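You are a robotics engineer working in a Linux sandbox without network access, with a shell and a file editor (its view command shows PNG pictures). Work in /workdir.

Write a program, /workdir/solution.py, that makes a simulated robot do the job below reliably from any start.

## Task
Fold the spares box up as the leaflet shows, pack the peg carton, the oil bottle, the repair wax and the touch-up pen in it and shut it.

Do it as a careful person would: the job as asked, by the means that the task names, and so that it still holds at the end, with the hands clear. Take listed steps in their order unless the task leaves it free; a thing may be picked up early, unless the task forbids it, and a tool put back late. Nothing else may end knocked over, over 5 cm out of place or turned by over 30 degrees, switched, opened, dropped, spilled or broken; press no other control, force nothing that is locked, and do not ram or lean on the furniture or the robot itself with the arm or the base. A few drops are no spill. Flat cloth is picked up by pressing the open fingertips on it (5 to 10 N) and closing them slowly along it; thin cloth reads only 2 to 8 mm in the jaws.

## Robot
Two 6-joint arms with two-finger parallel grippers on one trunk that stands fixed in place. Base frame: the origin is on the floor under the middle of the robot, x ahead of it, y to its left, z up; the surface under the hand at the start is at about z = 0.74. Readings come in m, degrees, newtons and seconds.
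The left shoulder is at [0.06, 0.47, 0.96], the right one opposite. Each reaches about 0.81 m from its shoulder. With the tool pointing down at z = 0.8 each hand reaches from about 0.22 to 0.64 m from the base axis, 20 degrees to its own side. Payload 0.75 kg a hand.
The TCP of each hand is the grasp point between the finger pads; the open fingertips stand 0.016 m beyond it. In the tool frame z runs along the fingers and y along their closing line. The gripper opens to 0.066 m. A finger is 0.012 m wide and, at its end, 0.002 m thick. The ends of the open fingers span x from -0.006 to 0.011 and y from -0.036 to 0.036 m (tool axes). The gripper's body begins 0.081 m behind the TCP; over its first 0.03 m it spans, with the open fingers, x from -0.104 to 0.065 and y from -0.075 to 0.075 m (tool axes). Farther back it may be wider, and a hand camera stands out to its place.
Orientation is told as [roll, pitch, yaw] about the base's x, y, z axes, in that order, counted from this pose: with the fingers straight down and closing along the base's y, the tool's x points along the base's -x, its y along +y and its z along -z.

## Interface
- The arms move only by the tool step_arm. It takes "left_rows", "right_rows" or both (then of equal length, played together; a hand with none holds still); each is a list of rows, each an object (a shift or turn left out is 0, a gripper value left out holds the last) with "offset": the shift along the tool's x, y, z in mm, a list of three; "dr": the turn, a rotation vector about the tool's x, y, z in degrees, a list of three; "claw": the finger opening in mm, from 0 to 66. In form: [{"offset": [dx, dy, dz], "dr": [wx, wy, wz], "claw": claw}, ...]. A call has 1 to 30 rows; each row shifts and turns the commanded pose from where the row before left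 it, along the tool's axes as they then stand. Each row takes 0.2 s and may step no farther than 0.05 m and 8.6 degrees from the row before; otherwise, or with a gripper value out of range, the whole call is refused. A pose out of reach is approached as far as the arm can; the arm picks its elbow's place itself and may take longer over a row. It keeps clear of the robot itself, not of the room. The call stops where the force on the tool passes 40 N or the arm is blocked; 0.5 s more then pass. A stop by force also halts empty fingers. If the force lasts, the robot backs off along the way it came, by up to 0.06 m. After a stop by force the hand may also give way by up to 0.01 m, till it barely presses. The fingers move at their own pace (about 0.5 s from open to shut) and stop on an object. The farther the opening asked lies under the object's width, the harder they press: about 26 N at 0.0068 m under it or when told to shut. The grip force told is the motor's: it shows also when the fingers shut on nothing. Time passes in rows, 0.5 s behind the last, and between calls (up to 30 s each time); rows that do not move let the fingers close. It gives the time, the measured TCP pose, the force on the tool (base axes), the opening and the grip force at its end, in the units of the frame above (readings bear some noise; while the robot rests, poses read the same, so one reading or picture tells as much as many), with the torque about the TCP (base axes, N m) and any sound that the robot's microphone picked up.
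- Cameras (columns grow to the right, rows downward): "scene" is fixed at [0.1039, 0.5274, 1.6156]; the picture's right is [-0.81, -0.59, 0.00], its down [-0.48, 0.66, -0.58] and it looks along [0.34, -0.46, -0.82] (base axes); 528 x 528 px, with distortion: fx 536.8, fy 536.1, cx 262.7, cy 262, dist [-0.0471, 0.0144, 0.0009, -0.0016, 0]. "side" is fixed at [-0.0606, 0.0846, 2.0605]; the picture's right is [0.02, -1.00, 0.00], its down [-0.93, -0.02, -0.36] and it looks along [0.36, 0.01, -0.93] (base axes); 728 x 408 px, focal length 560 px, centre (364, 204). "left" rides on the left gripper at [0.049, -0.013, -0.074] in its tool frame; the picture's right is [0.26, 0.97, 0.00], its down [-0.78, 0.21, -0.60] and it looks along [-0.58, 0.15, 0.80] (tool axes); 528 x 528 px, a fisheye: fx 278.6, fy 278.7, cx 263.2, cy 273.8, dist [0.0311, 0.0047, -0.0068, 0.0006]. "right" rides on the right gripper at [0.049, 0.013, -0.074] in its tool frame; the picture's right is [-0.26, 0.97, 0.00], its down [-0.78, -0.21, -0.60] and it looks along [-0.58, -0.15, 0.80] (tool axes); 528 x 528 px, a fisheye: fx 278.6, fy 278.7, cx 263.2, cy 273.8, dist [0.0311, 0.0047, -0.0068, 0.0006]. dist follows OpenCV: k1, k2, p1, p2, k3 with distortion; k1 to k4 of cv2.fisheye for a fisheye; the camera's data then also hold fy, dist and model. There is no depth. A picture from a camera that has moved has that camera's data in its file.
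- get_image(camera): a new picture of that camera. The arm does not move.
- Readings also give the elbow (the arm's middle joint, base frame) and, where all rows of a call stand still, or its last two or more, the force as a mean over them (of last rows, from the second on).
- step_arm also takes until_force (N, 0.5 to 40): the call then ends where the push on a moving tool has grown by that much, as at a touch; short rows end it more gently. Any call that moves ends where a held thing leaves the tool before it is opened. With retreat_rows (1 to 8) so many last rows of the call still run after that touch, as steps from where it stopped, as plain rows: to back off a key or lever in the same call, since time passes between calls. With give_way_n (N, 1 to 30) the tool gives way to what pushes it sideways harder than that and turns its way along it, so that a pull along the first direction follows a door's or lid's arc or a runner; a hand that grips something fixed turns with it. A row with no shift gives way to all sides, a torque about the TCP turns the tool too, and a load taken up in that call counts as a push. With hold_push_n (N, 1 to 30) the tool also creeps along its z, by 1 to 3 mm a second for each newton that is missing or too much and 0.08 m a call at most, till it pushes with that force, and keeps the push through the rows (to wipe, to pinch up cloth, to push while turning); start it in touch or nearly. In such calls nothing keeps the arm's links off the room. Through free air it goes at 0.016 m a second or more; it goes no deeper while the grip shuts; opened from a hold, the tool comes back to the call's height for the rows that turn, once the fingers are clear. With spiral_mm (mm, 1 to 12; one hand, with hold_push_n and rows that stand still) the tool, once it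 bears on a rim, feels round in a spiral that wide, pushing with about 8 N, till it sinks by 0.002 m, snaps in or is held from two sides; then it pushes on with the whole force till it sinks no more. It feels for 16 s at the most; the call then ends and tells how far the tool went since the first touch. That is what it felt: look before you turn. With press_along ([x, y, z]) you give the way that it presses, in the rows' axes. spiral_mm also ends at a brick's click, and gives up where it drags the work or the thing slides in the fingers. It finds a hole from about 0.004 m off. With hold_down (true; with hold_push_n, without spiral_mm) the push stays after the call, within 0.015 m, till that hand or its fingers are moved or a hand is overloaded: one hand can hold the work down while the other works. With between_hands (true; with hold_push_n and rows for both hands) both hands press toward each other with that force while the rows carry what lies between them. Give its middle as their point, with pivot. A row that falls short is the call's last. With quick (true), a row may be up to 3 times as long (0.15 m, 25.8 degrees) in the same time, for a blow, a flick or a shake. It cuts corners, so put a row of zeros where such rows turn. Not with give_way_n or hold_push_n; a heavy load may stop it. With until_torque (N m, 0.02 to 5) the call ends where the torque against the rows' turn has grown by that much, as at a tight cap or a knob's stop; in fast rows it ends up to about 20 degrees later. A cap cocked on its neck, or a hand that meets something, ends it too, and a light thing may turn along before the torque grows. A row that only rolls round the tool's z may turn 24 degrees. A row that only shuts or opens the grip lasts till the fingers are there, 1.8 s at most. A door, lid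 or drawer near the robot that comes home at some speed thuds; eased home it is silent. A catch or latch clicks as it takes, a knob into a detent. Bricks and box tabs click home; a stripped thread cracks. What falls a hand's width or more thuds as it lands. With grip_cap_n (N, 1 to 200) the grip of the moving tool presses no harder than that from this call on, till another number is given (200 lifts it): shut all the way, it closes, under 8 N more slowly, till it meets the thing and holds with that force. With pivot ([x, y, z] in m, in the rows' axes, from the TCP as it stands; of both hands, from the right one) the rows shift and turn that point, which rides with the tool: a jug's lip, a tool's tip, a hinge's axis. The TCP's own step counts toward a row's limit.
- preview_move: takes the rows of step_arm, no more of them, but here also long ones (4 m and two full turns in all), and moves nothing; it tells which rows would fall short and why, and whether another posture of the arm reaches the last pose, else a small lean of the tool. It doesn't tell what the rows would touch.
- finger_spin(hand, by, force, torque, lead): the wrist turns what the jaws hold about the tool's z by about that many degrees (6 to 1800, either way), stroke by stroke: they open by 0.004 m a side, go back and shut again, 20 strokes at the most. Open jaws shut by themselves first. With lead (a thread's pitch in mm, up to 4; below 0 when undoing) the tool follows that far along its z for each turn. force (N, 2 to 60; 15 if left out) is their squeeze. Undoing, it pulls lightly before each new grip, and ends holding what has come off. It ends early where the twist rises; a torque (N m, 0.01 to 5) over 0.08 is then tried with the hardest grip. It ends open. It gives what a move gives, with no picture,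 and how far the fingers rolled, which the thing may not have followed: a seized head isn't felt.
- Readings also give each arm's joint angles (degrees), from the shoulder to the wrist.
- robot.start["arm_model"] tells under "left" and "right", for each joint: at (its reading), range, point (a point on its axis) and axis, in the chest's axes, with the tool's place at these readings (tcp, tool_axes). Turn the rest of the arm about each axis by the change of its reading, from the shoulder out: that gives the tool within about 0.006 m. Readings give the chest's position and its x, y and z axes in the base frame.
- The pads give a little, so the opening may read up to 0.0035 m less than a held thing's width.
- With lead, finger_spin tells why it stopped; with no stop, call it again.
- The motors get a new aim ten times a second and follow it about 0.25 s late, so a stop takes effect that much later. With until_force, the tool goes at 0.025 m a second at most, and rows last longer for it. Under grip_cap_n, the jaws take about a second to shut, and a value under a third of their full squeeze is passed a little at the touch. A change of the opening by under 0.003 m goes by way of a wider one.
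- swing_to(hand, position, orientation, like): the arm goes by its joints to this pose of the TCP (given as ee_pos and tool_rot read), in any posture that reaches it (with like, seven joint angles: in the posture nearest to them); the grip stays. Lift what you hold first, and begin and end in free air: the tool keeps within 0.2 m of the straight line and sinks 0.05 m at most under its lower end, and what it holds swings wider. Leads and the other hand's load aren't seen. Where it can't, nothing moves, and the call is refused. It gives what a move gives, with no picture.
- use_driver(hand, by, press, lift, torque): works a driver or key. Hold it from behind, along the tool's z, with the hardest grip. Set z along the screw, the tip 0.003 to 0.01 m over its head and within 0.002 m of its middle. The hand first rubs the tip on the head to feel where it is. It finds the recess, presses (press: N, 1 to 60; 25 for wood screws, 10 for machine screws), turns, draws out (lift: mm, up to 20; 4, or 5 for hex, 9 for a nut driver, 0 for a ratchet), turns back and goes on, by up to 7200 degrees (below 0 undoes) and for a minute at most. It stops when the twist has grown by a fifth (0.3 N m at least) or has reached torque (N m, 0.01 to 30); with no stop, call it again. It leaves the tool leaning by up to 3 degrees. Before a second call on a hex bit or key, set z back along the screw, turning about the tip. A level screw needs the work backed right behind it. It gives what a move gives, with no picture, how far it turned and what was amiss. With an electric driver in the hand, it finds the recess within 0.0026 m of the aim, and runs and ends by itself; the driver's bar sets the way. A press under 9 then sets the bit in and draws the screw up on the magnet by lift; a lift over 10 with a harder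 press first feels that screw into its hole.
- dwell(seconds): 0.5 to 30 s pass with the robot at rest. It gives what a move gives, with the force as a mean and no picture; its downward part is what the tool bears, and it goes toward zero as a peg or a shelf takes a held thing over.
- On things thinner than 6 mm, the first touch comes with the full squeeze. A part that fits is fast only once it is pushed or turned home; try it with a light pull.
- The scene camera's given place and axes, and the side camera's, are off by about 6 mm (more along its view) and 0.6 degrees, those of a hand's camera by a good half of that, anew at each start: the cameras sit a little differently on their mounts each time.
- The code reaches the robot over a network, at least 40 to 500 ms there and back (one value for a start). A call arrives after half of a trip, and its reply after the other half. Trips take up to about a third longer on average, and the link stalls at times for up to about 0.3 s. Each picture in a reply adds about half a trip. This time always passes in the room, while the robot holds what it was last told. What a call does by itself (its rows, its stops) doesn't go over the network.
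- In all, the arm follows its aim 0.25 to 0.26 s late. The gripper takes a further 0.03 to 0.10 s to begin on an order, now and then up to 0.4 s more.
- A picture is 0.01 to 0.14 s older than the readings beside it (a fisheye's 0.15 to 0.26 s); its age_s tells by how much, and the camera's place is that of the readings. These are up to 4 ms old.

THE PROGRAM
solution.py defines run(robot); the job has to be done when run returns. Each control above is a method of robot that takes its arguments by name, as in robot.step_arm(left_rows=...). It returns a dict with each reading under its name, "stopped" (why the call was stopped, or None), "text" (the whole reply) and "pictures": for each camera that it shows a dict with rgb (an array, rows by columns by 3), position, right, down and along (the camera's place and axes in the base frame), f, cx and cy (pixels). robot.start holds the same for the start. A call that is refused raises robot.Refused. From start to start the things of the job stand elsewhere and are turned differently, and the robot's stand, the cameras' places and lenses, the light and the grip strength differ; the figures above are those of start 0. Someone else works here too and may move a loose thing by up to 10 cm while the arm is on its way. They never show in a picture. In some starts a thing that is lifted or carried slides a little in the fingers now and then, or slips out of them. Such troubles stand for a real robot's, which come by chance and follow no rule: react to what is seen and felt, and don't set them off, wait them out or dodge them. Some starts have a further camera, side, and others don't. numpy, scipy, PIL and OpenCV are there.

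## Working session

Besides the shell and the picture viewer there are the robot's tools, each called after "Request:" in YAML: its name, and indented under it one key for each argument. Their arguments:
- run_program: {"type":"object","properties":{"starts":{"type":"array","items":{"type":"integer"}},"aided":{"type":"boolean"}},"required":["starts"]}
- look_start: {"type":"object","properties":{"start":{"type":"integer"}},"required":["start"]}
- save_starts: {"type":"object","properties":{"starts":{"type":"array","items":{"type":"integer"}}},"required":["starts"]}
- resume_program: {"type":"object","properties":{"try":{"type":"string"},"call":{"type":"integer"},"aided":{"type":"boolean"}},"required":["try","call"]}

Start 0 reads:
time: 0.0
left_ee_pos: [0.347, 0.4441, 0.9946]
left_tool_rot: [0.0, 0.7, 0.0]
left_force: [0.2, 0.9, -0.4]
left_wrist_torque: [0.0, -0.01, -0.01]
left_grip_width: 0.0659
left_finger_force: 0.0
left_joint angles: [5.1, -11.4, 0.0, 115.2, 0.1, 76.9, 5.0]
left_elbow: [0.0589, 0.47, 1.2659]
right_ee_pos: [0.2867, 0.0178, 0.9434]
right_tool_rot: [-1.0, 0.4, 0.3]
right_force: [-0.1, -1.0, 0.2]
right_wrist_torque: [-0.01, 0.0, 0.01]
right_grip_width: 0.0659
right_finger_force: 0.1
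right_joint angles: [65.1, 41.0, 0.0, 49.9, 0.0, 90.2, 64.7]
right_elbow: [0.162, -0.2509, 1.1478]
chest position: [-0.0002, 0.0002, 0.96]
chest axes: [[1.0, 0.0, 0.0], [0.0, 1.0, 0.0], [0.0, 0.0, 1.0]]
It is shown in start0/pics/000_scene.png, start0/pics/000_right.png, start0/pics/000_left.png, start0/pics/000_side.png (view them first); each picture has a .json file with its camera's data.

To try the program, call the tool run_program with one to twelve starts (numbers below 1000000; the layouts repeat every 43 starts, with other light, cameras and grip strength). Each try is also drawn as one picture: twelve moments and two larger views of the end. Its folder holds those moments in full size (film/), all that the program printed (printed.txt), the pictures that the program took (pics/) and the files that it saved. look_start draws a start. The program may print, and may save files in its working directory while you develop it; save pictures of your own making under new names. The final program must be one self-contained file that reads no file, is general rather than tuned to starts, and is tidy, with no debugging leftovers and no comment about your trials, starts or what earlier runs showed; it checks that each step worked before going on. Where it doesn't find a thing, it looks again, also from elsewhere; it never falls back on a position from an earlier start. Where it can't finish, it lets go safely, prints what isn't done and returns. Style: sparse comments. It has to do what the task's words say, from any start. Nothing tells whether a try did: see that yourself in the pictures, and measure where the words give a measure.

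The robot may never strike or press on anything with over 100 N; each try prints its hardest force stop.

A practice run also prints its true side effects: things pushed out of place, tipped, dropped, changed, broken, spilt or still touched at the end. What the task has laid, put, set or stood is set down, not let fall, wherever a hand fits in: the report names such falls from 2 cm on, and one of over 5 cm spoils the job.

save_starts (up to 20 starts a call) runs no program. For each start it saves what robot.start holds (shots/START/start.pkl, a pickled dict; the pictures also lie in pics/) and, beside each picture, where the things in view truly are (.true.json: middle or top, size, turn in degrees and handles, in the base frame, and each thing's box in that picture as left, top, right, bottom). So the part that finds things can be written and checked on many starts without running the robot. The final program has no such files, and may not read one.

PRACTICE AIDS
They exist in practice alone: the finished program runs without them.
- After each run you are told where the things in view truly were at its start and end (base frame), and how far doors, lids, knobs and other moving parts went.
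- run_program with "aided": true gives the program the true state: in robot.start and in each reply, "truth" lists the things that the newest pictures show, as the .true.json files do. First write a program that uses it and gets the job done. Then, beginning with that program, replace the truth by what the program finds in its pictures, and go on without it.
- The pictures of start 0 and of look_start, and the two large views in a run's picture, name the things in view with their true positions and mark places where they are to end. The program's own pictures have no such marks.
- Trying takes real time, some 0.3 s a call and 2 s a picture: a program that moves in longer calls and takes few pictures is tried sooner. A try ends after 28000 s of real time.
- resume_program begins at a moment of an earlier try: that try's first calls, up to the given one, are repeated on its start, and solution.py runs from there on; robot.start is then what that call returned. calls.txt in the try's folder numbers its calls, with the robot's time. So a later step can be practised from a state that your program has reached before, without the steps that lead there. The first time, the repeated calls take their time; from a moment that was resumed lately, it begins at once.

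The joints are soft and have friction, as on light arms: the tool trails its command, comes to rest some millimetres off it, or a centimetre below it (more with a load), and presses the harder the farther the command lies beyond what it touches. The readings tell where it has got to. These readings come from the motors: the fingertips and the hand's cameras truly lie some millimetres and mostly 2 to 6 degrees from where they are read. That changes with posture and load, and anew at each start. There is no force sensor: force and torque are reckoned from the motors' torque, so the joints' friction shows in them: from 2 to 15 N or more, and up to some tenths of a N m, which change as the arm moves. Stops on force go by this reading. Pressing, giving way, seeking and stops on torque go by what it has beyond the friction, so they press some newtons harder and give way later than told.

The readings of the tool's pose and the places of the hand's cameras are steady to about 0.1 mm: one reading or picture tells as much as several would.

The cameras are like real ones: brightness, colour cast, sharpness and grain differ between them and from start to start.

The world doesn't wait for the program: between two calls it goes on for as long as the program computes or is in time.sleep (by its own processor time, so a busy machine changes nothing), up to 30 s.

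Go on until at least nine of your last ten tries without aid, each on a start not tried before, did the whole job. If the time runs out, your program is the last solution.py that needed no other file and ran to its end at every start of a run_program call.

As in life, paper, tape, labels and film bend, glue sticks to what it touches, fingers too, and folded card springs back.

```bash
cd /workdir && ls -laR . | head -50 && nproc && free -g && python3 -V && cat start0/pics/*.json
```

```text
.:
total 16
drwxr-xr-x  4 agent agent 4096 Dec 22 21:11 .
drwxr-xr-x 22 root  root  4096 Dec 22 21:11 ..
drwxr-xr-x  2 agent agent 4096 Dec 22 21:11 pics
drwxr-xr-x  3 agent agent 4096 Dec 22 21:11 start0

./pics:
total 8
drwxr-xr-x 2 agent agent 4096 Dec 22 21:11 .
drwxr-xr-x 4 agent agent 4096 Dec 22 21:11 ..

./start0:
total 12
drwxr-xr-x 3 agent agent 4096 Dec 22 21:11 .
drwxr-xr-x 4 agent agent 4096 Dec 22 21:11 ..
drwxr-xr-x 2 agent agent 4096 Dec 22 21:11 pics

./start0/pics:
total 1680
drwxr-xr-x 2 agent agent   4096 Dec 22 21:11 .
drwxr-xr-x 3 agent agent   4096 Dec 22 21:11 ..
-rw-r--r-- 1 agent agent    272 Jan  1  1970 000_left.json
-rw-r--r-- 1 agent agent 445982 Jan  1  1970 000_left.png
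-rw-r--r-- 1 agent agent    275 Jan  1  1970 000_right.json
-rw-r--r-- 1 agent agent 333758 Jan  1  1970 000_right.png
-rw-r--r-- 1 agent agent    278 Jan  1  1970 000_scene.json
-rw-r--r-- 1 agent agent 429480 Jan  1  1970 000_scene.png
-rw-r--r-- 1 agent agent    199 Jan  1  1970 000_side.json
-rw-r--r-- 1 agent agent 479593 Jan  1  1970 000_side.png
2
               total        used        free      shared  buff/cache   available
Mem:               3           0           3           0           0           3
Swap:              0           0           0
Python 3.13.15
{"position": [0.2996, 0.4314, 1.0692], "right": [-0.2568, 0.9664, 0.0018], "down": [0.7827, 0.2068, 0.587], "along": [0.567, 0.1522, -0.8095], "f": 278.6, "cx": 263.2, "cy": 273.8, "fy": 278.7, "dist": [0.0311, 0.0047, -0.0068, 0.0006], "model": "fisheye", "age_s": 0.214}{"position": [0.2386, 0.0308, 1.0176], "right": [0.2507, 0.9679, -0.0186], "down": [0.7815, -0.191, 0.5939], "along": [0.5713, -0.1633, -0.8043], "f": 278.6, "cx": 263.2, "cy": 273.8, "fy": 278.7, "dist": [0.0311, 0.0047, -0.0068, 0.0006], "model": "fisheye", "age_s": 0.228}{"position": [0.1039, 0.5274, 1.6156], "right": [-0.8071, -0.5905, 0.0], "down": [-0.4827, 0.6597, -0.5761], "along": [0.3401, -0.4649, -0.8174], "f": 536.8, "cx": 262.7, "cy": 262.0, "fy": 536.1, "dist": [-0.0471, 0.0144, 0.0009, -0.0016, 0], "model": "radial", "age_s": 0.115}{"position": [-0.0606, 0.0846, 2.0605], "right": [0.0178, -0.9998, 0.0], "down": [-0.9317, -0.0166, -0.3629], "along": [0.3628, 0.0065, -0.9318], "f": 560.5, "cx": 364.0, "cy": 204.0, "age_s": 0.098}
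```

View /workdir/start0/pics/000_scene.png

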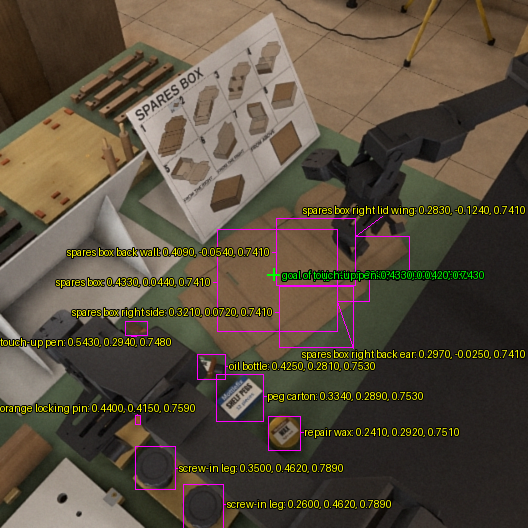

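View /workdir/start0/pics/000_side.png

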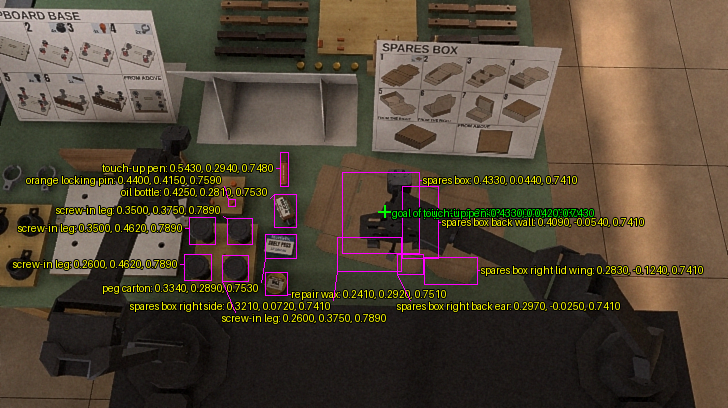

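View /workdir/start0/pics/000_right.png

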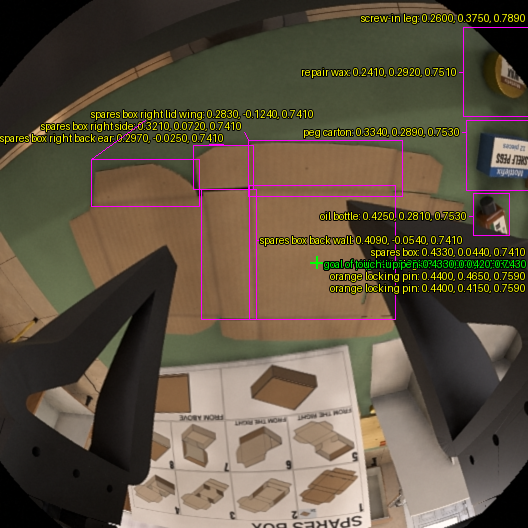

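View /workdir/start0/pics/000_left.png

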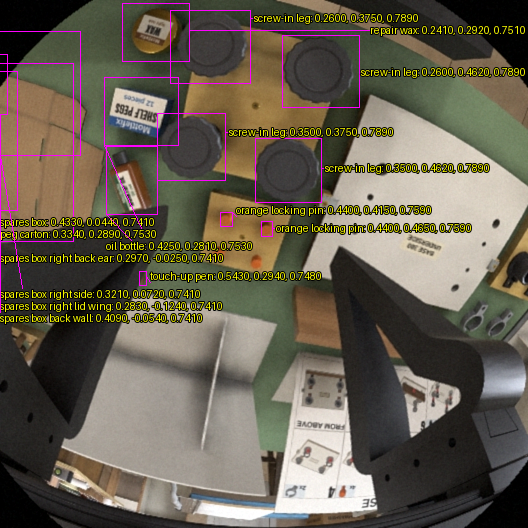

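Request:
save_starts:
  starts: [0,1,2,3,4,5,6,7,8,9,10,11,12,13,14,15,16,17,18,19]

```text
shots/0: start.pkl, pics/000_scene.true.json, pics/000_right.true.json, pics/000_left.true.json, pics/000_side.true.json
shots/1: start.pkl, pics/000_scene.true.json, pics/000_right.true.json, pics/000_left.true.json, pics/000_side.true.json
shots/2: start.pkl, pics/000_scene.true.json, pics/000_right.true.json, pics/000_left.true.json, pics/000_side.true.json
shots/3: start.pkl, pics/000_scene.true.json, pics/000_right.true.json, pics/000_left.true.json, pics/000_side.true.json
shots/4: start.pkl, pics/000_scene.true.json, pics/000_right.true.json, pics/000_left.true.json, pics/000_side.true.json
shots/5: start.pkl, pics/000_scene.true.json, pics/000_right.true.json, pics/000_left.true.json, pics/000_side.true.json
shots/6: start.pkl, pics/000_scene.true.json, pics/000_right.true.json, pics/000_left.true.json, pics/000_side.true.json
shots/7: start.pkl, pics/000_scene.true.json, pics/000_right.true.json, pics/000_left.true.json, pics/000_side.true.json
shots/8: start.pkl, pics/000_scene.true.json, pics/000_right.true.json, pics/000_left.true.json, pics/000_side.true.json
shots/9: start.pkl, pics/000_scene.true.json, pics/000_right.true.json, pics/000_left.true.json, pics/000_side.true.json
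shots/10: start.pkl, pics/000_scene.true.json, pics/000_right.true.json, pics/000_left.true.json, pics/000_side.true.json
shots/11: start.pkl, pics/000_scene.true.json, pics/000_right.true.json, pics/000_left.true.json, pics/000_side.true.json
shots/12: start.pkl, pics/000_scene.true.json, pics/000_right.true.json, pics/000_left.true.json, pics/000_side.true.json
shots/13: start.pkl, pics/000_scene.true.json, pics/000_right.true.json, pics/000_left.true.json, pics/000_side.true.json
shots/14: start.pkl, pics/000_scene.true.json, pics/000_right.true.json, pics/000_left.true.json, pics/000_side.true.json
shots/15: start.pkl, pics/000_scene.true.json, pics/000_right.true.json, pics/000_left.true.json, pics/000_side.true.json
shots/16: start.pkl, pics/000_scene.true.json, pics/000_right.true.json, pics/000_left.true.json, pics/000_side.true.json
shots/17: start.pkl, pics/000_scene.true.json, pics/000_right.true.json, pics/000_left.true.json, pics/000_side.true.json
shots/18: start.pkl, pics/000_scene.true.json, pics/000_right.true.json, pics/000_left.true.json, pics/000_side.true.json
shots/19: start.pkl, pics/000_scene.true.json, pics/000_right.true.json, pics/000_left.true.json, pics/000_side.true.json
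```

```bash
cd /workdir && ls -la shots/0 shots/0/pics; cat shots/0/pics/000_side.true.json; echo; python3 -c "
import pickle
d=pickle.load(open('shots/0/start.pkl','rb'))
for k,v in d.items():
    if k=='pictures':
        for c,p in v.items(): print(c,{a:(b.shape if a=='rgb' else b) for a,b in p.items()})
    else: print(k,':',v)
"; pip list 2>/dev/null
```

```text
shots/0:
total 3340
drwxr-xr-x  3 agent agent    4096 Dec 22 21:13 .
drwxr-xr-x 22 agent agent    4096 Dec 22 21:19 ..
drwxr-xr-x  2 agent agent    4096 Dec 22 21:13 pics
-rw-r--r--  1 agent agent 3405446 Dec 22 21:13 start.pkl

shots/0/pics:
total 1684
drwxr-xr-x 2 agent agent   4096 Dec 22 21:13 .
drwxr-xr-x 3 agent agent   4096 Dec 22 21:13 ..
-rw-r--r-- 1 agent agent    272 Jan  1  1970 000_left.json
-rw-r--r-- 1 agent agent 439391 Jan  1  1970 000_left.png
-rw-r--r-- 1 agent agent   2951 Jan  1  1970 000_left.true.json
-rw-r--r-- 1 agent agent    275 Jan  1  1970 000_right.json
-rw-r--r-- 1 agent agent 326664 Jan  1  1970 000_right.png
-rw-r--r-- 1 agent agent   2879 Jan  1  1970 000_right.true.json
-rw-r--r-- 1 agent agent    278 Jan  1  1970 000_scene.json
-rw-r--r-- 1 agent agent 422601 Jan  1  1970 000_scene.png
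-rw-r--r-- 1 agent agent   2882 Jan  1  1970 000_scene.true.json
-rw-r--r-- 1 agent agent    199 Jan  1  1970 000_side.json
-rw-r--r-- 1 agent agent 485422 Jan  1  1970 000_side.png
-rw-r--r-- 1 agent agent   2940 Jan  1  1970 000_side.true.json
{"time_s": 0.0, "things": [{"name": "spares box", "centre": [0.433, 0.044, 0.741], "size": [0.183, 0.153, 0.003], "yaw": 166.0, "tilt": 0, "foot_top_z": [0.74, 0.743], "box": [342, 172, 419, 253]}, {"name": "peg carton", "centre": [0.334, 0.289, 0.753], "size": [0.066, 0.044, 0.026], "yaw": -97.0, "tilt": 0, "foot_top_z": [0.74, 0.766], "box": [265, 234, 296, 258]}, {"name": "spares box inside", "top": [0.433, 0.042, 0.743], "size": [0.156, 0.116], "yaw": 166.0}, {"name": "oil bottle", "centre": [0.425, 0.281, 0.753], "size": [0.082, 0.034, 0.026], "yaw": -155.0, "tilt": 0, "foot_top_z": [0.74, 0.766], "box": [274, 194, 296, 227]}, {"name": "repair wax", "centre": [0.241, 0.292, 0.751], "size": [0.052, 0.052, 0.023], "yaw": -103.0, "tilt": 0, "foot_top_z": [0.74, 0.763], "box": [265, 272, 287, 295]}, {"name": "touch-up pen", "centre": [0.543, 0.294, 0.748], "size": [0.092, 0.019, 0.017], "yaw": 3.0, "tilt": 0, "foot_top_z": [0.74, 0.757], "box": [280, 152, 288, 186]}, {"name": "screw-in leg", "centre": [0.35, 0.462, 0.789], "size": [0.056, 0.056, 0.088], "yaw": -90.0, "tilt": 0, "foot_top_z": [0.745, 0.833], "box": [189, 217, 215, 244]}, {"name": "screw-in leg", "centre": [0.35, 0.375, 0.789], "size": [0.056, 0.056, 0.088], "yaw": -90.0, "tilt": 0, "foot_top_z": [0.745, 0.833], "box": [227, 218, 252, 244]}, {"name": "spares box right back ear", "centre": [0.297, -0.025, 0.741], "handles": [[0.296, -0.046, 0.741]], "moves": "turns", "axis": [-0.97, 0.24, 0.0], "pivot": [0.303, 0.001, 0.741], "now": 0.0, "shut_open": [90.0, 0.0], "box":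 [397, 254, 423, 274]}, {"name": "spares box right side", "centre": [0.321, 0.072, 0.741], "moves": "turns", "axis": [0.24, 0.97, 0.0], "pivot": [0.345, 0.066, 0.741], "now": 0.0, "shut_open": [90.0, 0.0], "box": [337, 237, 401, 271]}, {"name": "screw-in leg", "centre": [0.26, 0.462, 0.789], "size": [0.056, 0.056, 0.088], "yaw": -90.0, "tilt": 0, "foot_top_z": [0.745, 0.833], "box": [184, 254, 211, 280]}, {"name": "screw-in leg", "centre": [0.26, 0.375, 0.789], "size": [0.056, 0.056, 0.088], "yaw": -90.0, "tilt": 0, "foot_top_z": [0.745, 0.833], "box": [222, 255, 248, 281]}, {"name": "spares box right lid wing", "centre": [0.283, -0.124, 0.741], "handles": [[0.267, -0.131, 0.741]], "moves": "turns", "axis": [0.24, 0.97, 0.0], "pivot": [0.301, -0.125, 0.741], "now": 0.0, "shut_open": [90.0, 0.0], "box": [424, 257, 477, 284]}, {"name": "spares box back wall", "centre": [0.409, -0.054, 0.741], "moves": "turns", "axis": [-0.97, 0.24, 0.0], "pivot": [0.415, -0.03, 0.741], "now": -0.0, "shut_open": [90.0, 0.0], "box": [402, 186, 438, 258]}, {"name": "orange locking pin", "centre": [0.44, 0.465, 0.759], "size": [0.014, 0.014, 0.028], "yaw": -90.0, "tilt": 0, "foot_top_z": [0.745, 0.773]}, {"name": "orange locking pin", "centre": [0.44, 0.415, 0.759], "size": [0.014, 0.014, 0.028], "yaw": -90.0, "tilt": 0, "foot_top_z": [0.745, 0.773], "box": [228, 199, 235, 206]}]}
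stopped : None
text : time: 0.0
left_ee_pos: [0.347, 0.4441, 0.9946]
left_tool_rot: [0.0, 0.7, 0.0]
left_force: [0.2, 0.9, -0.4]
left_wrist_torque: [0.0, -0.01, -0.01]
left_grip_width: 0.0659
left_finger_force: 0.0
left_joint angles: [5.1, -11.4, 0.0, 115.2, 0.1, 76.9, 5.0]
left_elbow: [0.0589, 0.47, 1.2659]
right_ee_pos: [0.2867, 0.0178, 0.9434]
right_tool_rot: [-1.0, 0.4, 0.3]
right_force: [-0.1, -1.0, 0.2]
right_wrist_torque: [-0.01, 0.0, 0.01]
right_grip_width: 0.0659
right_finger_force: 0.1
right_joint angles: [65.1, 41.0, 0.0, 49.9, 0.0, 90.2, 64.7]
right_elbow: [0.162, -0.2509, 1.1478]
chest position: [-0.0002, 0.0002, 0.96]
chest axes: [[1.0, 0.0, 0.0], [0.0, 1.0, 0.0], [0.0, 0.0, 1.0]]
time : 0.0
left_ee_pos : [0.347, 0.4441, 0.9946]
left_tool_rot : [0.0, 0.7, 0.0]
left_force : [0.2, 0.9, -0.4]
left_wrist_torque : [0.0, -0.01, -0.01]
left_grip_width : 0.0659
left_finger_force : 0.0
left_joint angles : [5.1, -11.4, 0.0, 115.2, 0.1, 76.9, 5.0]
left_elbow : [0.0589, 0.47, 1.2659]
right_ee_pos : [0.2867, 0.0178, 0.9434]
right_tool_rot : [-1.0, 0.4, 0.3]
right_force : [-0.1, -1.0, 0.2]
right_wrist_torque : [-0.01, 0.0, 0.01]
right_grip_width : 0.0659
right_finger_force : 0.1
right_joint angles : [65.1, 41.0, 0.0, 49.9, 0.0, 90.2, 64.7]
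right_elbow : [0.162, -0.2509, 1.1478]
chest position : [-0.0002, 0.0002, 0.96]
chest axes : [[1.0, 0.0, 0.0], [0.0, 1.0, 0.0], [0.0, 0.0, 1.0]]
scene {'position': array([0.1039, 0.5274, 1.6156]), 'right': array([-0.8071, -0.5905,  0.    ]), 'down': array([-0.4827,  0.6597, -0.5761]), 'along': array([ 0.3401, -0.4649, -0.8174]), 'f': 536.8, 'cx': 262.7, 'cy': 262.0, 'fy': 536.1, 'dist': array([-0.0471,  0.0144,  0.0009, -0.0016,  0.    ]), 'model': 'radial', 'age_s': 0.115, 'rgb': (528, 528, 3)}
right {'position': array([0.2386, 0.0308, 1.0176]), 'right': array([ 0.2507,  0.9679, -0.0186]), 'down': array([ 0.7815, -0.191 ,  0.5939]), 'along': array([ 0.5713, -0.1633, -0.8043]), 'f': 278.6, 'cx': 263.2, 'cy': 273.8, 'fy': 278.7, 'dist': array([ 0.0311,  0.0047, -0.0068,  0.0006]), 'model': 'fisheye', 'age_s': 0.228, 'rgb': (528, 528, 3)}
left {'position': array([0.2996, 0.4314, 1.0692]), 'right': array([-0.2568,  0.9664,  0.0018]), 'down': array([0.7827, 0.2068, 0.587 ]), 'along': array([ 0.567 ,  0.1522, -0.8095]), 'f': 278.6, 'cx': 263.2, 'cy': 273.8, 'fy': 278.7, 'dist': array([ 0.0311,  0.0047, -0.0068,  0.0006]), 'model': 'fisheye', 'age_s': 0.214, 'rgb': (528, 528, 3)}
side {'position': array([-0.0606,  0.0846,  2.0605]), 'right': array([ 0.0178, -0.9998,  0.    ]), 'down': array([-0.9317, -0.0166, -0.3629]), 'along': array([ 0.3628,  0.0065, -0.9318]), 'f': 560.5, 'cx': 364.0, 'cy': 204.0, 'age_s': 0.098, 'rgb': (408, 728, 3)}
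arm_model : {'left': {'at': [5.05, -11.37, 0.0, 115.2, 0.12, 76.88, 5.01], 'range': [[-175.0, 175.0], [-104.0, 70.0], [0.0, 0.0], [2.0, 178.0], [-175.0, 175.0], [-105.0, 126.0], [-175.0, 175.0]], 'point': [[0.06, 0.47, -0.0481], [0.06, 0.47, 0.0], [0.06, 0.47, 0.0], [0.0592, 0.4701, 0.3059], [0.2527, 0.453, 0.2581], [0.3494, 0.4444, 0.2342], [0.3481, 0.4443, 0.1294]], 'axis': [[0.0, 0.0, -1.0], [0.0881, 0.9961, 0.0], [0.0, 0.0, 0.0], [0.0881, 0.9961, 0.0], [-0.9672, 0.0856, 0.239], [0.0876, 0.9962, -0.0019], [0.0124, 0.0009, 0.9999]], 'slides': [False, False, False, False, False, False, False], 'tcp': [0.347, 0.4442, 0.0344], 'tool_axes': [[-0.9999, -0.0005, 0.0116], [-0.0005, 1.0, -0.0009], [-0.0116, -0.0009, -0.9999]]}, 'right': {'at': [65.08, 40.95, 0.0, 49.9, 0.0, 90.22, 64.73], 'range': [[-175.0, 175.0], [-104.0, 70.0], [0.0, 0.0], [2.0, 178.0], [-175.0, 175.0], [-105.0, 126.0], [-175.0, 175.0]], 'point': [[0.06, -0.47, -0.048], [0.06, -0.47, 0.0], [0.06, -0.47, 0.0], [0.1618, -0.2509, 0.1875], [0.2461, -0.0695, 0.1846], [0.2882, 0.0212, 0.1831], [0.2874, 0.0194, 0.0784]], 'axis': [[0.0, 0.0, 1.0], [-0.9069, 0.4213, 0.0], [0.0, 0.0, 0.0], [-0.9069, 0.4213, 0.0], [0.4213, 0.9068, -0.0148], [-0.9069, 0.4213, 0.0], [-0.0079, -0.0169, -0.9998]], 'slides': [False, False, False, False, False, False, False], 'tcp': [0.2867, 0.0178, -0.0166], 'tool_axes': [[-1.0, -0.0052, 0.0072], [-0.0053, 0.9998, -0.0169], [-0.0071, -0.0169, -0.9998]]}}
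```

```bash
cd /workdir && mkdir -p v && python3 -c "
import json,glob,os
for s in range(20):
    th={}
    for f in glob.glob(f'shots/{s}/pics/*.true.json'):
        for t in json.load(open(f))['things']:
            th[t['name']]=t
    print(s, 'side' if os.path.exists(f'shots/{s}/pics/000_side.png') else '-', end=' ')
    for n in ['spares box','peg carton','oil bottle','repair wax','touch-up pen']:
        t=th.get(n)
        if t: print(n[:5],t['centre'][:2],[int(round(x*1000)) for x in t['size']],t['yaw'],end=' | ')
    print()
names={}
for f in glob.glob('shots/*/pics/*.true.json'):
    for t in json.load(open(f))['things']:
        names[t['name']]=names.get(t['name'],0)+1
print(names)
"
python3 -c "
from PIL import Image
im=Image.open('shots/0/pics/000_side.png').crop((370,35,570,165)).resize((1400,910),Image.LANCZOS); im.save('v/a.png')
W=Image.new('RGB',(4*400,3*400))
for i in range(12):
    W.paste(Image.open(f'shots/{i}/pics/000_scene.png').resize((400,400),Image.LANCZOS),((i%4)*400,(i//4)*400))
W.save('v/b.png')
"
```

```text
0 side spare [0.433, 0.044] [183, 153, 3] 166.0 | peg c [0.334, 0.289] [66, 44, 26] -97.0 | oil b [0.425, 0.281] [82, 34, 26] -155.0 | repai [0.241, 0.292] [52, 52, 23] -103.0 | touch [0.543, 0.294] [92, 19, 17] 3.0 | 
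1 side spare [0.346, -0.169] [183, 153, 3] -167.0 | peg c [0.408, 0.113] [66, 44, 26] 9.0 | oil b [0.491, 0.175] [82, 34, 26] 101.0 | repai [0.286, 0.081] [52, 52, 23] 158.0 | touch [0.492, 0.009] [92, 19, 17] -6.0 | 
2 side spare [0.384, -0.178] [183, 153, 3] 157.0 | peg c [0.346, 0.083] [66, 44, 26] 144.0 | oil b [0.438, 0.096] [82, 34, 26] -104.0 | repai [0.243, 0.076] [52, 52, 23] -85.0 | touch [0.539, 0.018] [92, 19, 17] -28.0 | 
3 side spare [0.357, -0.166] [183, 153, 3] -160.0 | peg c [0.413, 0.121] [66, 44, 26] -91.0 | oil b [0.433, 0.217] [82, 34, 26] 89.0 | repai [0.258, 0.146] [52, 52, 23] -136.0 | touch [0.568, 0.195] [92, 19, 17] -84.0 | 
4 side spare [0.444, -0.164] [183, 153, 3] 166.0 | peg c [0.346, 0.128] [66, 44, 26] -77.0 | oil b [0.484, 0.097] [82, 34, 26] -141.0 | repai [0.294, 0.034] [52, 52, 23] -177.0 | touch [0.588, 0.195] [92, 19, 17] -2.0 | 
5 side spare [0.312, -0.01] [183, 153, 3] 166.0 | peg c [0.377, 0.283] [66, 44, 26] -82.0 | oil b [0.541, 0.202] [82, 34, 26] 85.0 | repai [0.248, 0.286] [52, 52, 23] -57.0 | touch [0.531, 0.326] [92, 19, 17] 31.0 | 
6 side spare [0.372, -0.041] [183, 153, 3] 150.0 | peg c [0.467, 0.196] [66, 44, 26] 142.0 | oil b [0.479, 0.311] [82, 34, 26] -92.0 | repai [0.373, 0.272] [52, 52, 23] -6.0 | touch [0.579, 0.225] [92, 19, 17] -53.0 | 
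7 side spare [0.333, -0.144] [183, 153, 3] -166.0 | peg c [0.471, 0.119] [66, 44, 26] 150.0 | oil b [0.375, 0.157] [82, 34, 26] 98.0 | repai [0.29, 0.121] [52, 52, 23] -105.0 | touch [0.557, 0.116] [92, 19, 17] -76.0 | 
8 side spare [0.438, -0.075] [183, 153, 3] 154.0 | peg c [0.307, 0.094] [66, 44, 26] 171.0 | oil b [0.481, 0.217] [82, 34, 26] -36.0 | repai [0.359, 0.215] [52, 52, 23] -85.0 | touch [0.572, 0.211] [92, 19, 17] -91.0 | 
9 side spare [0.433, -0.134] [183, 153, 3] -162.0 | peg c [0.593, 0.231] [66, 44, 26] -137.0 | oil b [0.59, 0.153] [82, 34, 26] 8.0 | repai [0.497, 0.138] [52, 52, 23] 89.0 | touch [0.554, 0.05] [92, 19, 17] 93.0 | 
10 side spare [0.355, -0.189] [183, 153, 3] 160.0 | peg c [0.364, 0.092] [66, 44, 26] 90.0 | oil b [0.531, 0.088] [82, 34, 26] 153.0 | repai [0.234, 0.122] [52, 52, 23] 110.0 | touch [0.442, 0.17] [92, 19, 17] -153.0 | 
11 side spare [0.4, -0.062] [183, 153, 3] -161.0 | peg c [0.607, 0.251] [66, 44, 26] -112.0 | oil b [0.509, 0.198] [82, 34, 26] -31.0 | repai [0.386, 0.186] [52, 52, 23] -60.0 | touch [0.589, 0.07] [92, 19, 17] 142.0 | 
12 side spare [0.37, -0.139] [183, 153, 3] -161.0 | peg c [0.444, 0.083] [66, 44, 26] -122.0 | oil b [0.561, 0.191] [82, 34, 26] 31.0 | repai [0.316, 0.145] [52, 52, 23] -102.0 | touch [0.586, 0.049] [92, 19, 17] 70.0 | 
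13 side spare [0.34, -0.113] [183, 153, 3] 158.0 | peg c [0.347, 0.167] [66, 44, 26] -97.0 | oil b [0.408, 0.178] [82, 34, 26] 89.0 | repai [0.271, 0.127] [52, 52, 23] -66.0 | touch [0.531, 0.157] [92, 19, 17] -16.0 | 
14 side spare [0.306, -0.128] [183, 153, 3] -174.0 | peg c [0.26, 0.096] [66, 44, 26] 6.0 | oil b [0.363, 0.17] [82, 34, 26] -93.0 | repai [0.27, 0.174] [52, 52, 23] -21.0 | touch [0.48, 0.105] [92, 19, 17] 161.0 | 
15 side spare [0.383, -0.146] [183, 153, 3] 170.0 | peg c [0.359, 0.125] [66, 44, 26] -16.0 | oil b [0.475, 0.091] [82, 34, 26] 115.0 | repai [0.268, 0.069] [52, 52, 23] -62.0 | touch [0.508, 0.168] [92, 19, 17] 7.0 | 
16 side spare [0.39, -0.015] [183, 153, 3] 166.0 | peg c [0.272, 0.236] [66, 44, 26] 25.0 | oil b [0.418, 0.223] [82, 34, 26] -143.0 | repai [0.542, 0.26] [52, 52, 23] 44.0 | touch [0.552, 0.176] [92, 19, 17] 179.0 | 
17 side spare [0.345, -0.148] [183, 153, 3] -152.0 | peg c [0.355, 0.186] [66, 44, 26] -115.0 | oil b [0.423, 0.188] [82, 34, 26] -88.0 | repai [0.264, 0.122] [52, 52, 23] -57.0 | touch [0.5, 0.097] [92, 19, 17] 123.0 | 
18 side spare [0.313, -0.157] [183, 153, 3] 166.0 | peg c [0.36, 0.116] [66, 44, 26] -160.0 | oil b [0.447, 0.19] [82, 34, 26] 175.0 | repai [0.271, 0.135] [52, 52, 23] -76.0 | touch [0.505, 0.08] [92, 19, 17] 84.0 | 
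19 side spare [0.446, -0.139] [183, 153, 3] 179.0 | peg c [0.244, 0.018] [66, 44, 26] 65.0 | oil b [0.371, 0.121] [82, 34, 26] -119.0 | repai [0.522, 0.178] [52, 52, 23] 8.0 | touch [0.519, 0.094] [92, 19, 17] -33.0 | 
{'spares box': 80, 'peg carton': 80, 'spares box inside': 80, 'oil bottle': 80, 'repair wax': 80, 'touch-up pen': 80, 'screw-in leg': 300, 'spares box front wall': 48, 'orange locking pin': 168, 'spares box right side': 64, 'spares box wall top': 28, 'spares box right front ear': 40, 'spares box right back ear': 36, 'spares box back wall': 44, 'spares box left side': 12, 'spares box left back ear': 8, 'spares box inner wall': 28, 'spares box left front ear': 12, 'wine rack leaflet': 4, 'spares box right lid wing': 8}
```

View /workdir/v/a.png

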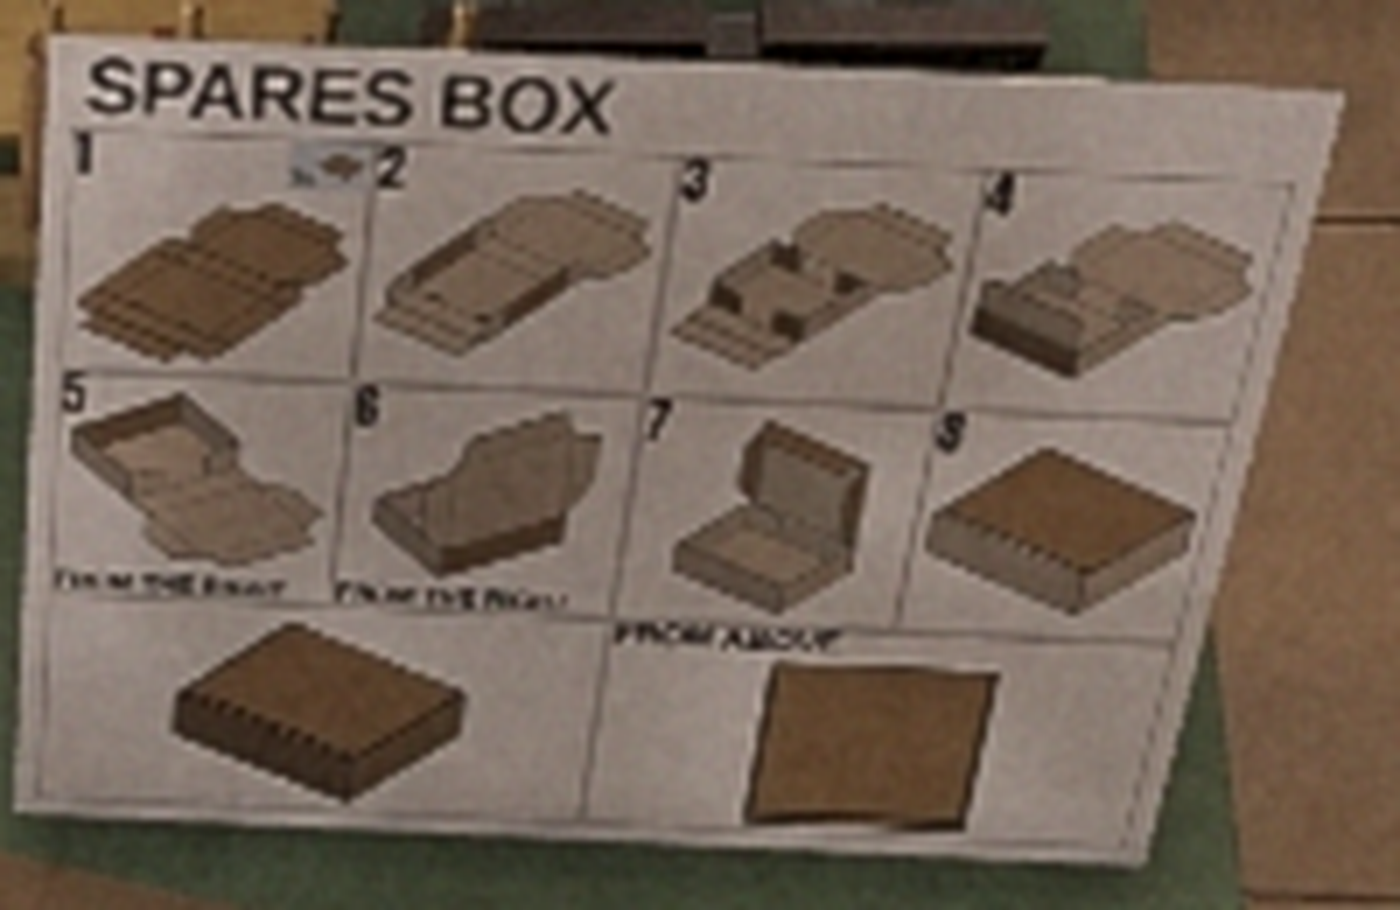

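View /workdir/v/b.png

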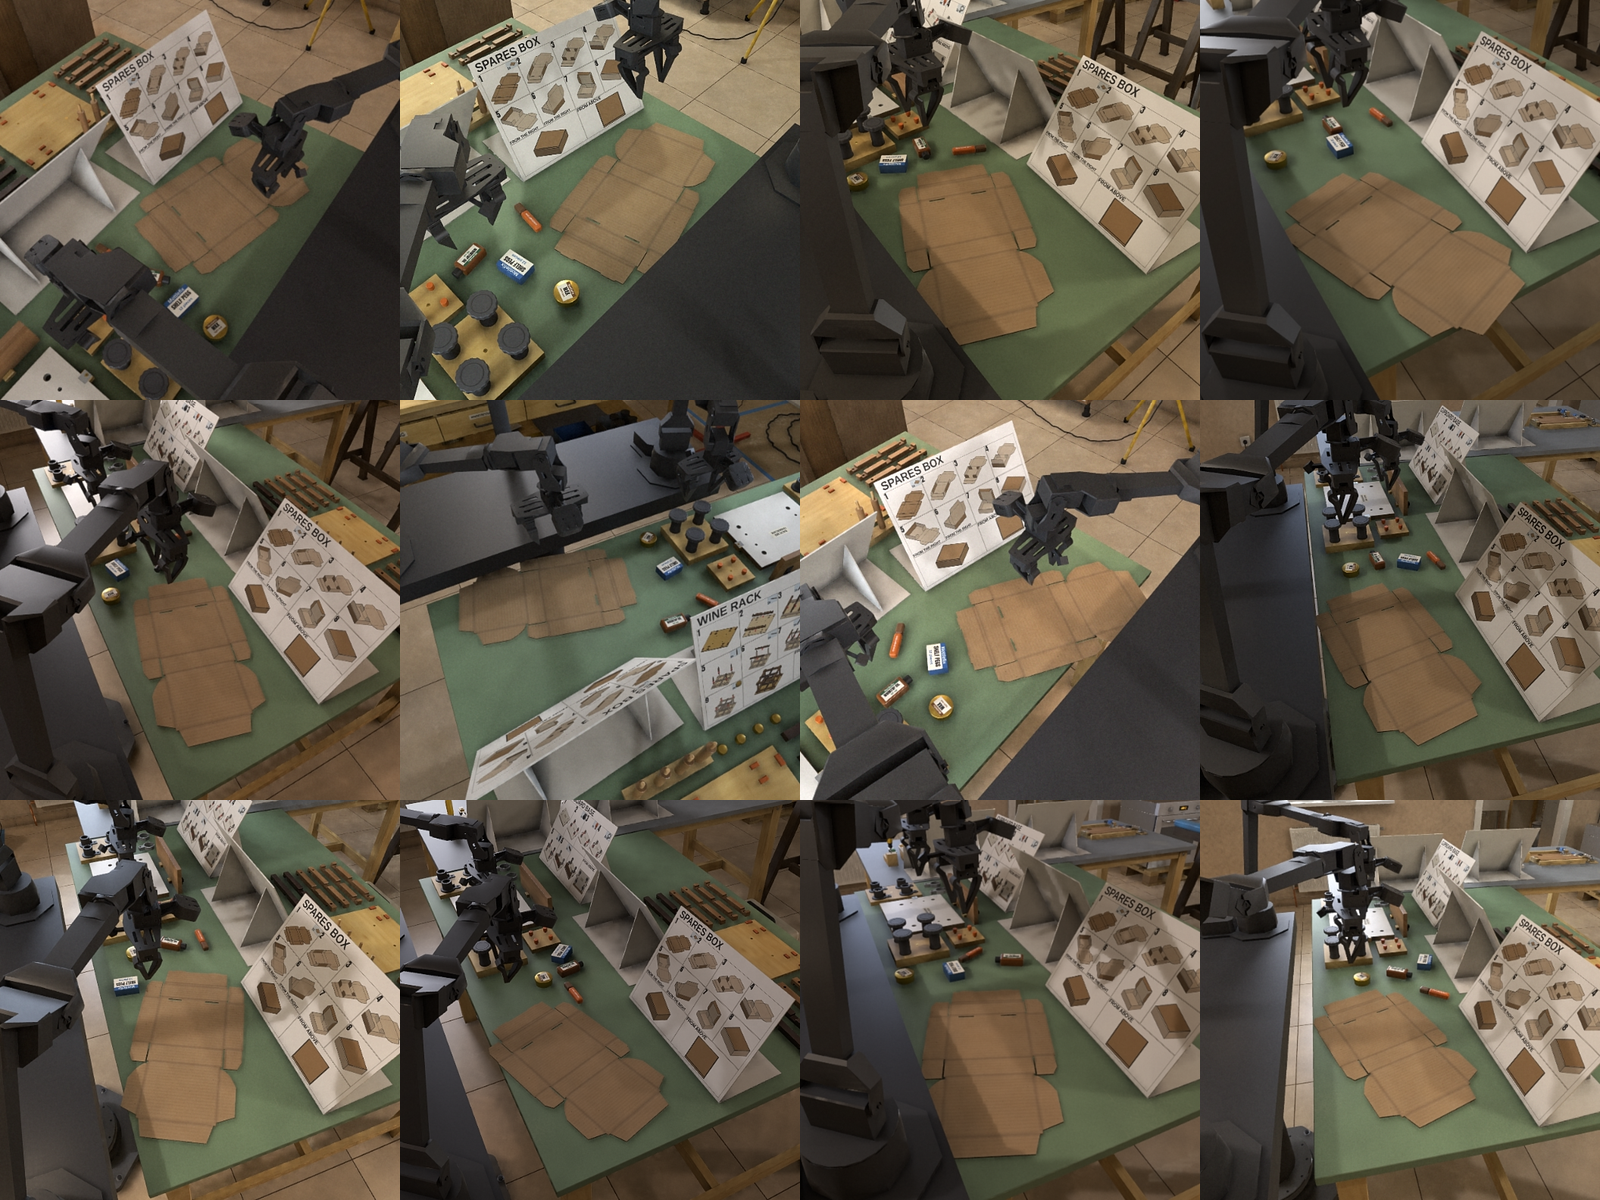

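```bash
cd /workdir && cat > /tmp/g.py <<'E'
import json,glob,os,numpy as np
from collections import defaultdict
D=defaultdict(list)
for s in range(20):
    th={}
    for f in glob.glob(f'shots/{s}/pics/*.true.json'):
        for t in json.load(open(f))['things']:
            th[t['name']]=t
    b=th['spares box']; a=np.radians(b['yaw']); R=np.array([[np.cos(a),-np.sin(a),0],[np.sin(a),np.cos(a),0],[0,0,1]])
    c=np.array(b['centre'])
    for n,t in th.items():
        if n.startswith('spares box '):
            for k in ['centre','top','pivot']:
                if k in t: D[n,k].append(R.T@(np.array(t[k])-c)*1000)
            if 'handles' in t: D[n,'h'].append(R.T@(np.array(t['handles'][0])-c)*1000)
            if 'axis' in t: D[n,'axis'].append(R.T@np.array(t['axis'])); D[n,'so'].append(t['shut_open']+[t['now']])
    print(s,c[2],b['foot_top_z'])
for k in sorted(D): print(k,len(D[k]),np.mean(D[k],0).round(1),np.std(D[k],0).round(1))
E
python3 /tmp/g.py
python3 -c "
from PIL import Image
W=Image.new('RGB',(3*560,4*314))
for i in range(12):
    W.paste(Image.open(f'shots/{i}/pics/000_side.png').resize((560,314),Image.LANCZOS),((i%3)*560,(i//3)*314))
W.save('v/b.png')
"; python3 -c "import numpy,scipy,cv2,PIL;print(numpy.__version__,scipy.__version__,cv2.__version__,PIL.__version__)"; python3 -c "import mujoco"; python3 -c "import matplotlib"; which gcc g++
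```

```text
0 0.741 [0.74, 0.743]
1 0.741 [0.74, 0.743]
2 0.741 [0.74, 0.743]
3 0.741 [0.74, 0.743]
4 0.741 [0.74, 0.743]
5 0.741 [0.74, 0.743]
6 0.741 [0.74, 0.743]
7 0.741 [0.74, 0.743]
8 0.741 [0.74, 0.743]
9 0.741 [0.74, 0.743]
10 0.741 [0.74, 0.743]
11 0.741 [0.74, 0.743]
12 0.741 [0.74, 0.743]
13 0.741 [0.74, 0.743]
14 0.741 [0.74, 0.743]
15 0.741 [0.74, 0.743]
16 0.741 [0.74, 0.743]
17 0.741 [0.74, 0.743]
18 0.741 [0.74, 0.743]
19 0.741 [0.74, 0.743]
('spares box back wall', 'axis') 11 [1. 0. 0.] [0. 0. 0.]
('spares box back wall', 'centre') 11 [-4.000e-01  1.009e+02  1.000e-01] [0.5 0.3 0.3]
('spares box back wall', 'pivot') 11 [-0.1 76.7  0. ] [0.4 0.5 0. ]
('spares box back wall', 'so') 11 [90.  0.  0.] [0. 0. 0.]
('spares box front wall', 'axis') 12 [-1. -0.  0.] [0. 0. 0.]
('spares box front wall', 'centre') 12 [ 1.000e-01 -1.009e+02  0.000e+00] [0.6 0.5 0. ]
('spares box front wall', 'pivot') 12 [  0.1 -76.7   0. ] [0.4 0.4 0. ]
('spares box front wall', 'so') 12 [90.  0.  0.] [0. 0. 0.]
('spares box inner wall', 'axis') 7 [-1. -0.  0.] [0. 0. 0.]
('spares box inner wall', 'centre') 7 [   0.8 -155.     0. ] [0.5 0.4 0. ]
('spares box inner wall', 'h') 7 [   0.6 -170.7    0. ] [0.8 0.5 0. ]
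('spares box inner wall', 'pivot') 7 [   0.6 -131.4    0. ] [0.7 0.5 0. ]
('spares box inner wall', 'so') 7 [90.  0.  0.] [0. 0. 0.]
('spares box inside', 'top') 20 [0.1 1.8 2. ] [0.4 0.5 0. ]
('spares box left back ear', 'axis') 2 [1. 0. 0.] [0. 0. 0.]
('spares box left back ear', 'centre') 2 [-115.8   99.4    0. ] [0.4 0.3 0. ]
('spares box left back ear', 'h') 2 [-106.1  119.8    0. ] [0.  0.1 0. ]
('spares box left back ear', 'pivot') 2 [-116.5   72.4    0. ] [0.6 0.3 0. ]
('spares box left back ear', 'so') 2 [90.  0.  0.] [0. 0. 0.]
('spares box left front ear', 'axis') 3 [-1. -0.  0.] [0. 0. 0.]
('spares box left front ear', 'centre') 3 [-115.4 -103.2    0. ] [0.4 0.2 0. ]
('spares box left front ear', 'h') 3 [-105.2 -125.6    0. ] [0.7 0.1 0. ]
('spares box left front ear', 'pivot') 3 [-116.  -74.    0.] [0.7 0.3 0. ]
('spares box left front ear', 'so') 3 [90.  0.  0.] [0. 0. 0.]
('spares box left side', 'axis') 3 [-0.  1.  0.] [0. 0. 0.]
('spares box left side', 'centre') 3 [-115.6   -0.8    0. ] [0.3 0.1 0. ]
('spares box left side', 'pivot') 3 [-91.3  -0.7   0. ] [0.3 0.3 0. ]
('spares box left side', 'so') 3 [90.  0.  0.] [0. 0. 0.]
('spares box right back ear', 'axis') 9 [1. 0. 0.] [0. 0. 0.]
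('spares box right back ear', 'centre') 9 [115.4 100.3   0. ] [0.7 0.7 0. ]
('spares box right back ear', 'h') 9 [111.  120.6   0. ] [0.8 0.5 0. ]
('spares box right back ear', 'pivot') 9 [116.3  73.3   0. ] [0.6 0.4 0. ]
('spares box right back ear', 'so') 9 [90.  0.  0.] [0. 0. 0.]
('spares box right front ear', 'axis') 10 [-1. -0.  0.] [0. 0. 0.]
('spares box right front ear', 'centre') 10 [ 1.155e+02 -1.022e+02  1.000e-01] [0.7 0.6 0.3]
('spares box right front ear', 'h') 10 [ 1.111e+02 -1.249e+02  1.000e-01] [0.7 0.6 0.3]
('spares box right front ear', 'pivot') 10 [116.4 -73.    0. ] [0.5 0.5 0. ]
('spares box right front ear', 'so') 10 [90.  0.  0.] [0. 0. 0.]
('spares box right lid wing', 'axis') 2 [-0. -1.  0.] [0. 0. 0.]
('spares box right lid wing', 'centre') 2 [105.4 199.4   0. ] [0.5 0.1 0. ]
('spares box right lid wing', 'h') 2 [119.2 210.1   0. ] [0.5 0.1 0. ]
('spares box right lid wing', 'pivot') 2 [ 87.7 196.    0. ] [0.5 0.1 0. ]
('spares box right lid wing', 'so') 2 [90.  0.  0.] [0. 0. 0.]
('spares box right side', 'axis') 16 [ 0. -1.  0.] [0. 0. 0.]
('spares box right side', 'centre') 16 [1.156e+02 1.000e-01 0.000e+00] [0.3 0.5 0. ]
('spares box right side', 'pivot') 16 [91.4  0.1  0. ] [0.4 0.6 0. ]
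('spares box right side', 'so') 16 [90.  0.  0.] [0. 0. 0.]
('spares box wall top', 'axis') 7 [-1. -0.  0.] [0. 0. 0.]
('spares box wall top', 'centre') 7 [   0.3 -128.2    0. ] [0.9 0.5 0. ]
('spares box wall top', 'pivot') 7 [   0.2 -124.4    0. ] [0.6 0.3 0. ]
('spares box wall top', 'so') 7 [90.  0.  0.] [0. 0. 0.]
2.3.5 1.16.1 4.12.0 12.3.0Traceback (most recent call last):
  File "<string>", line 1, in <module>
    import matplotlib
ModuleNotFoundError: No module named 'matplotlib'
which: no gcc in (/usr/local/sbin:/usr/local/bin:/usr/sbin:/usr/bin:/sbin:/bin)
which: no g++ in (/usr/local/sbin:/usr/local/bin:/usr/sbin:/usr/bin:/sbin:/bin)
```

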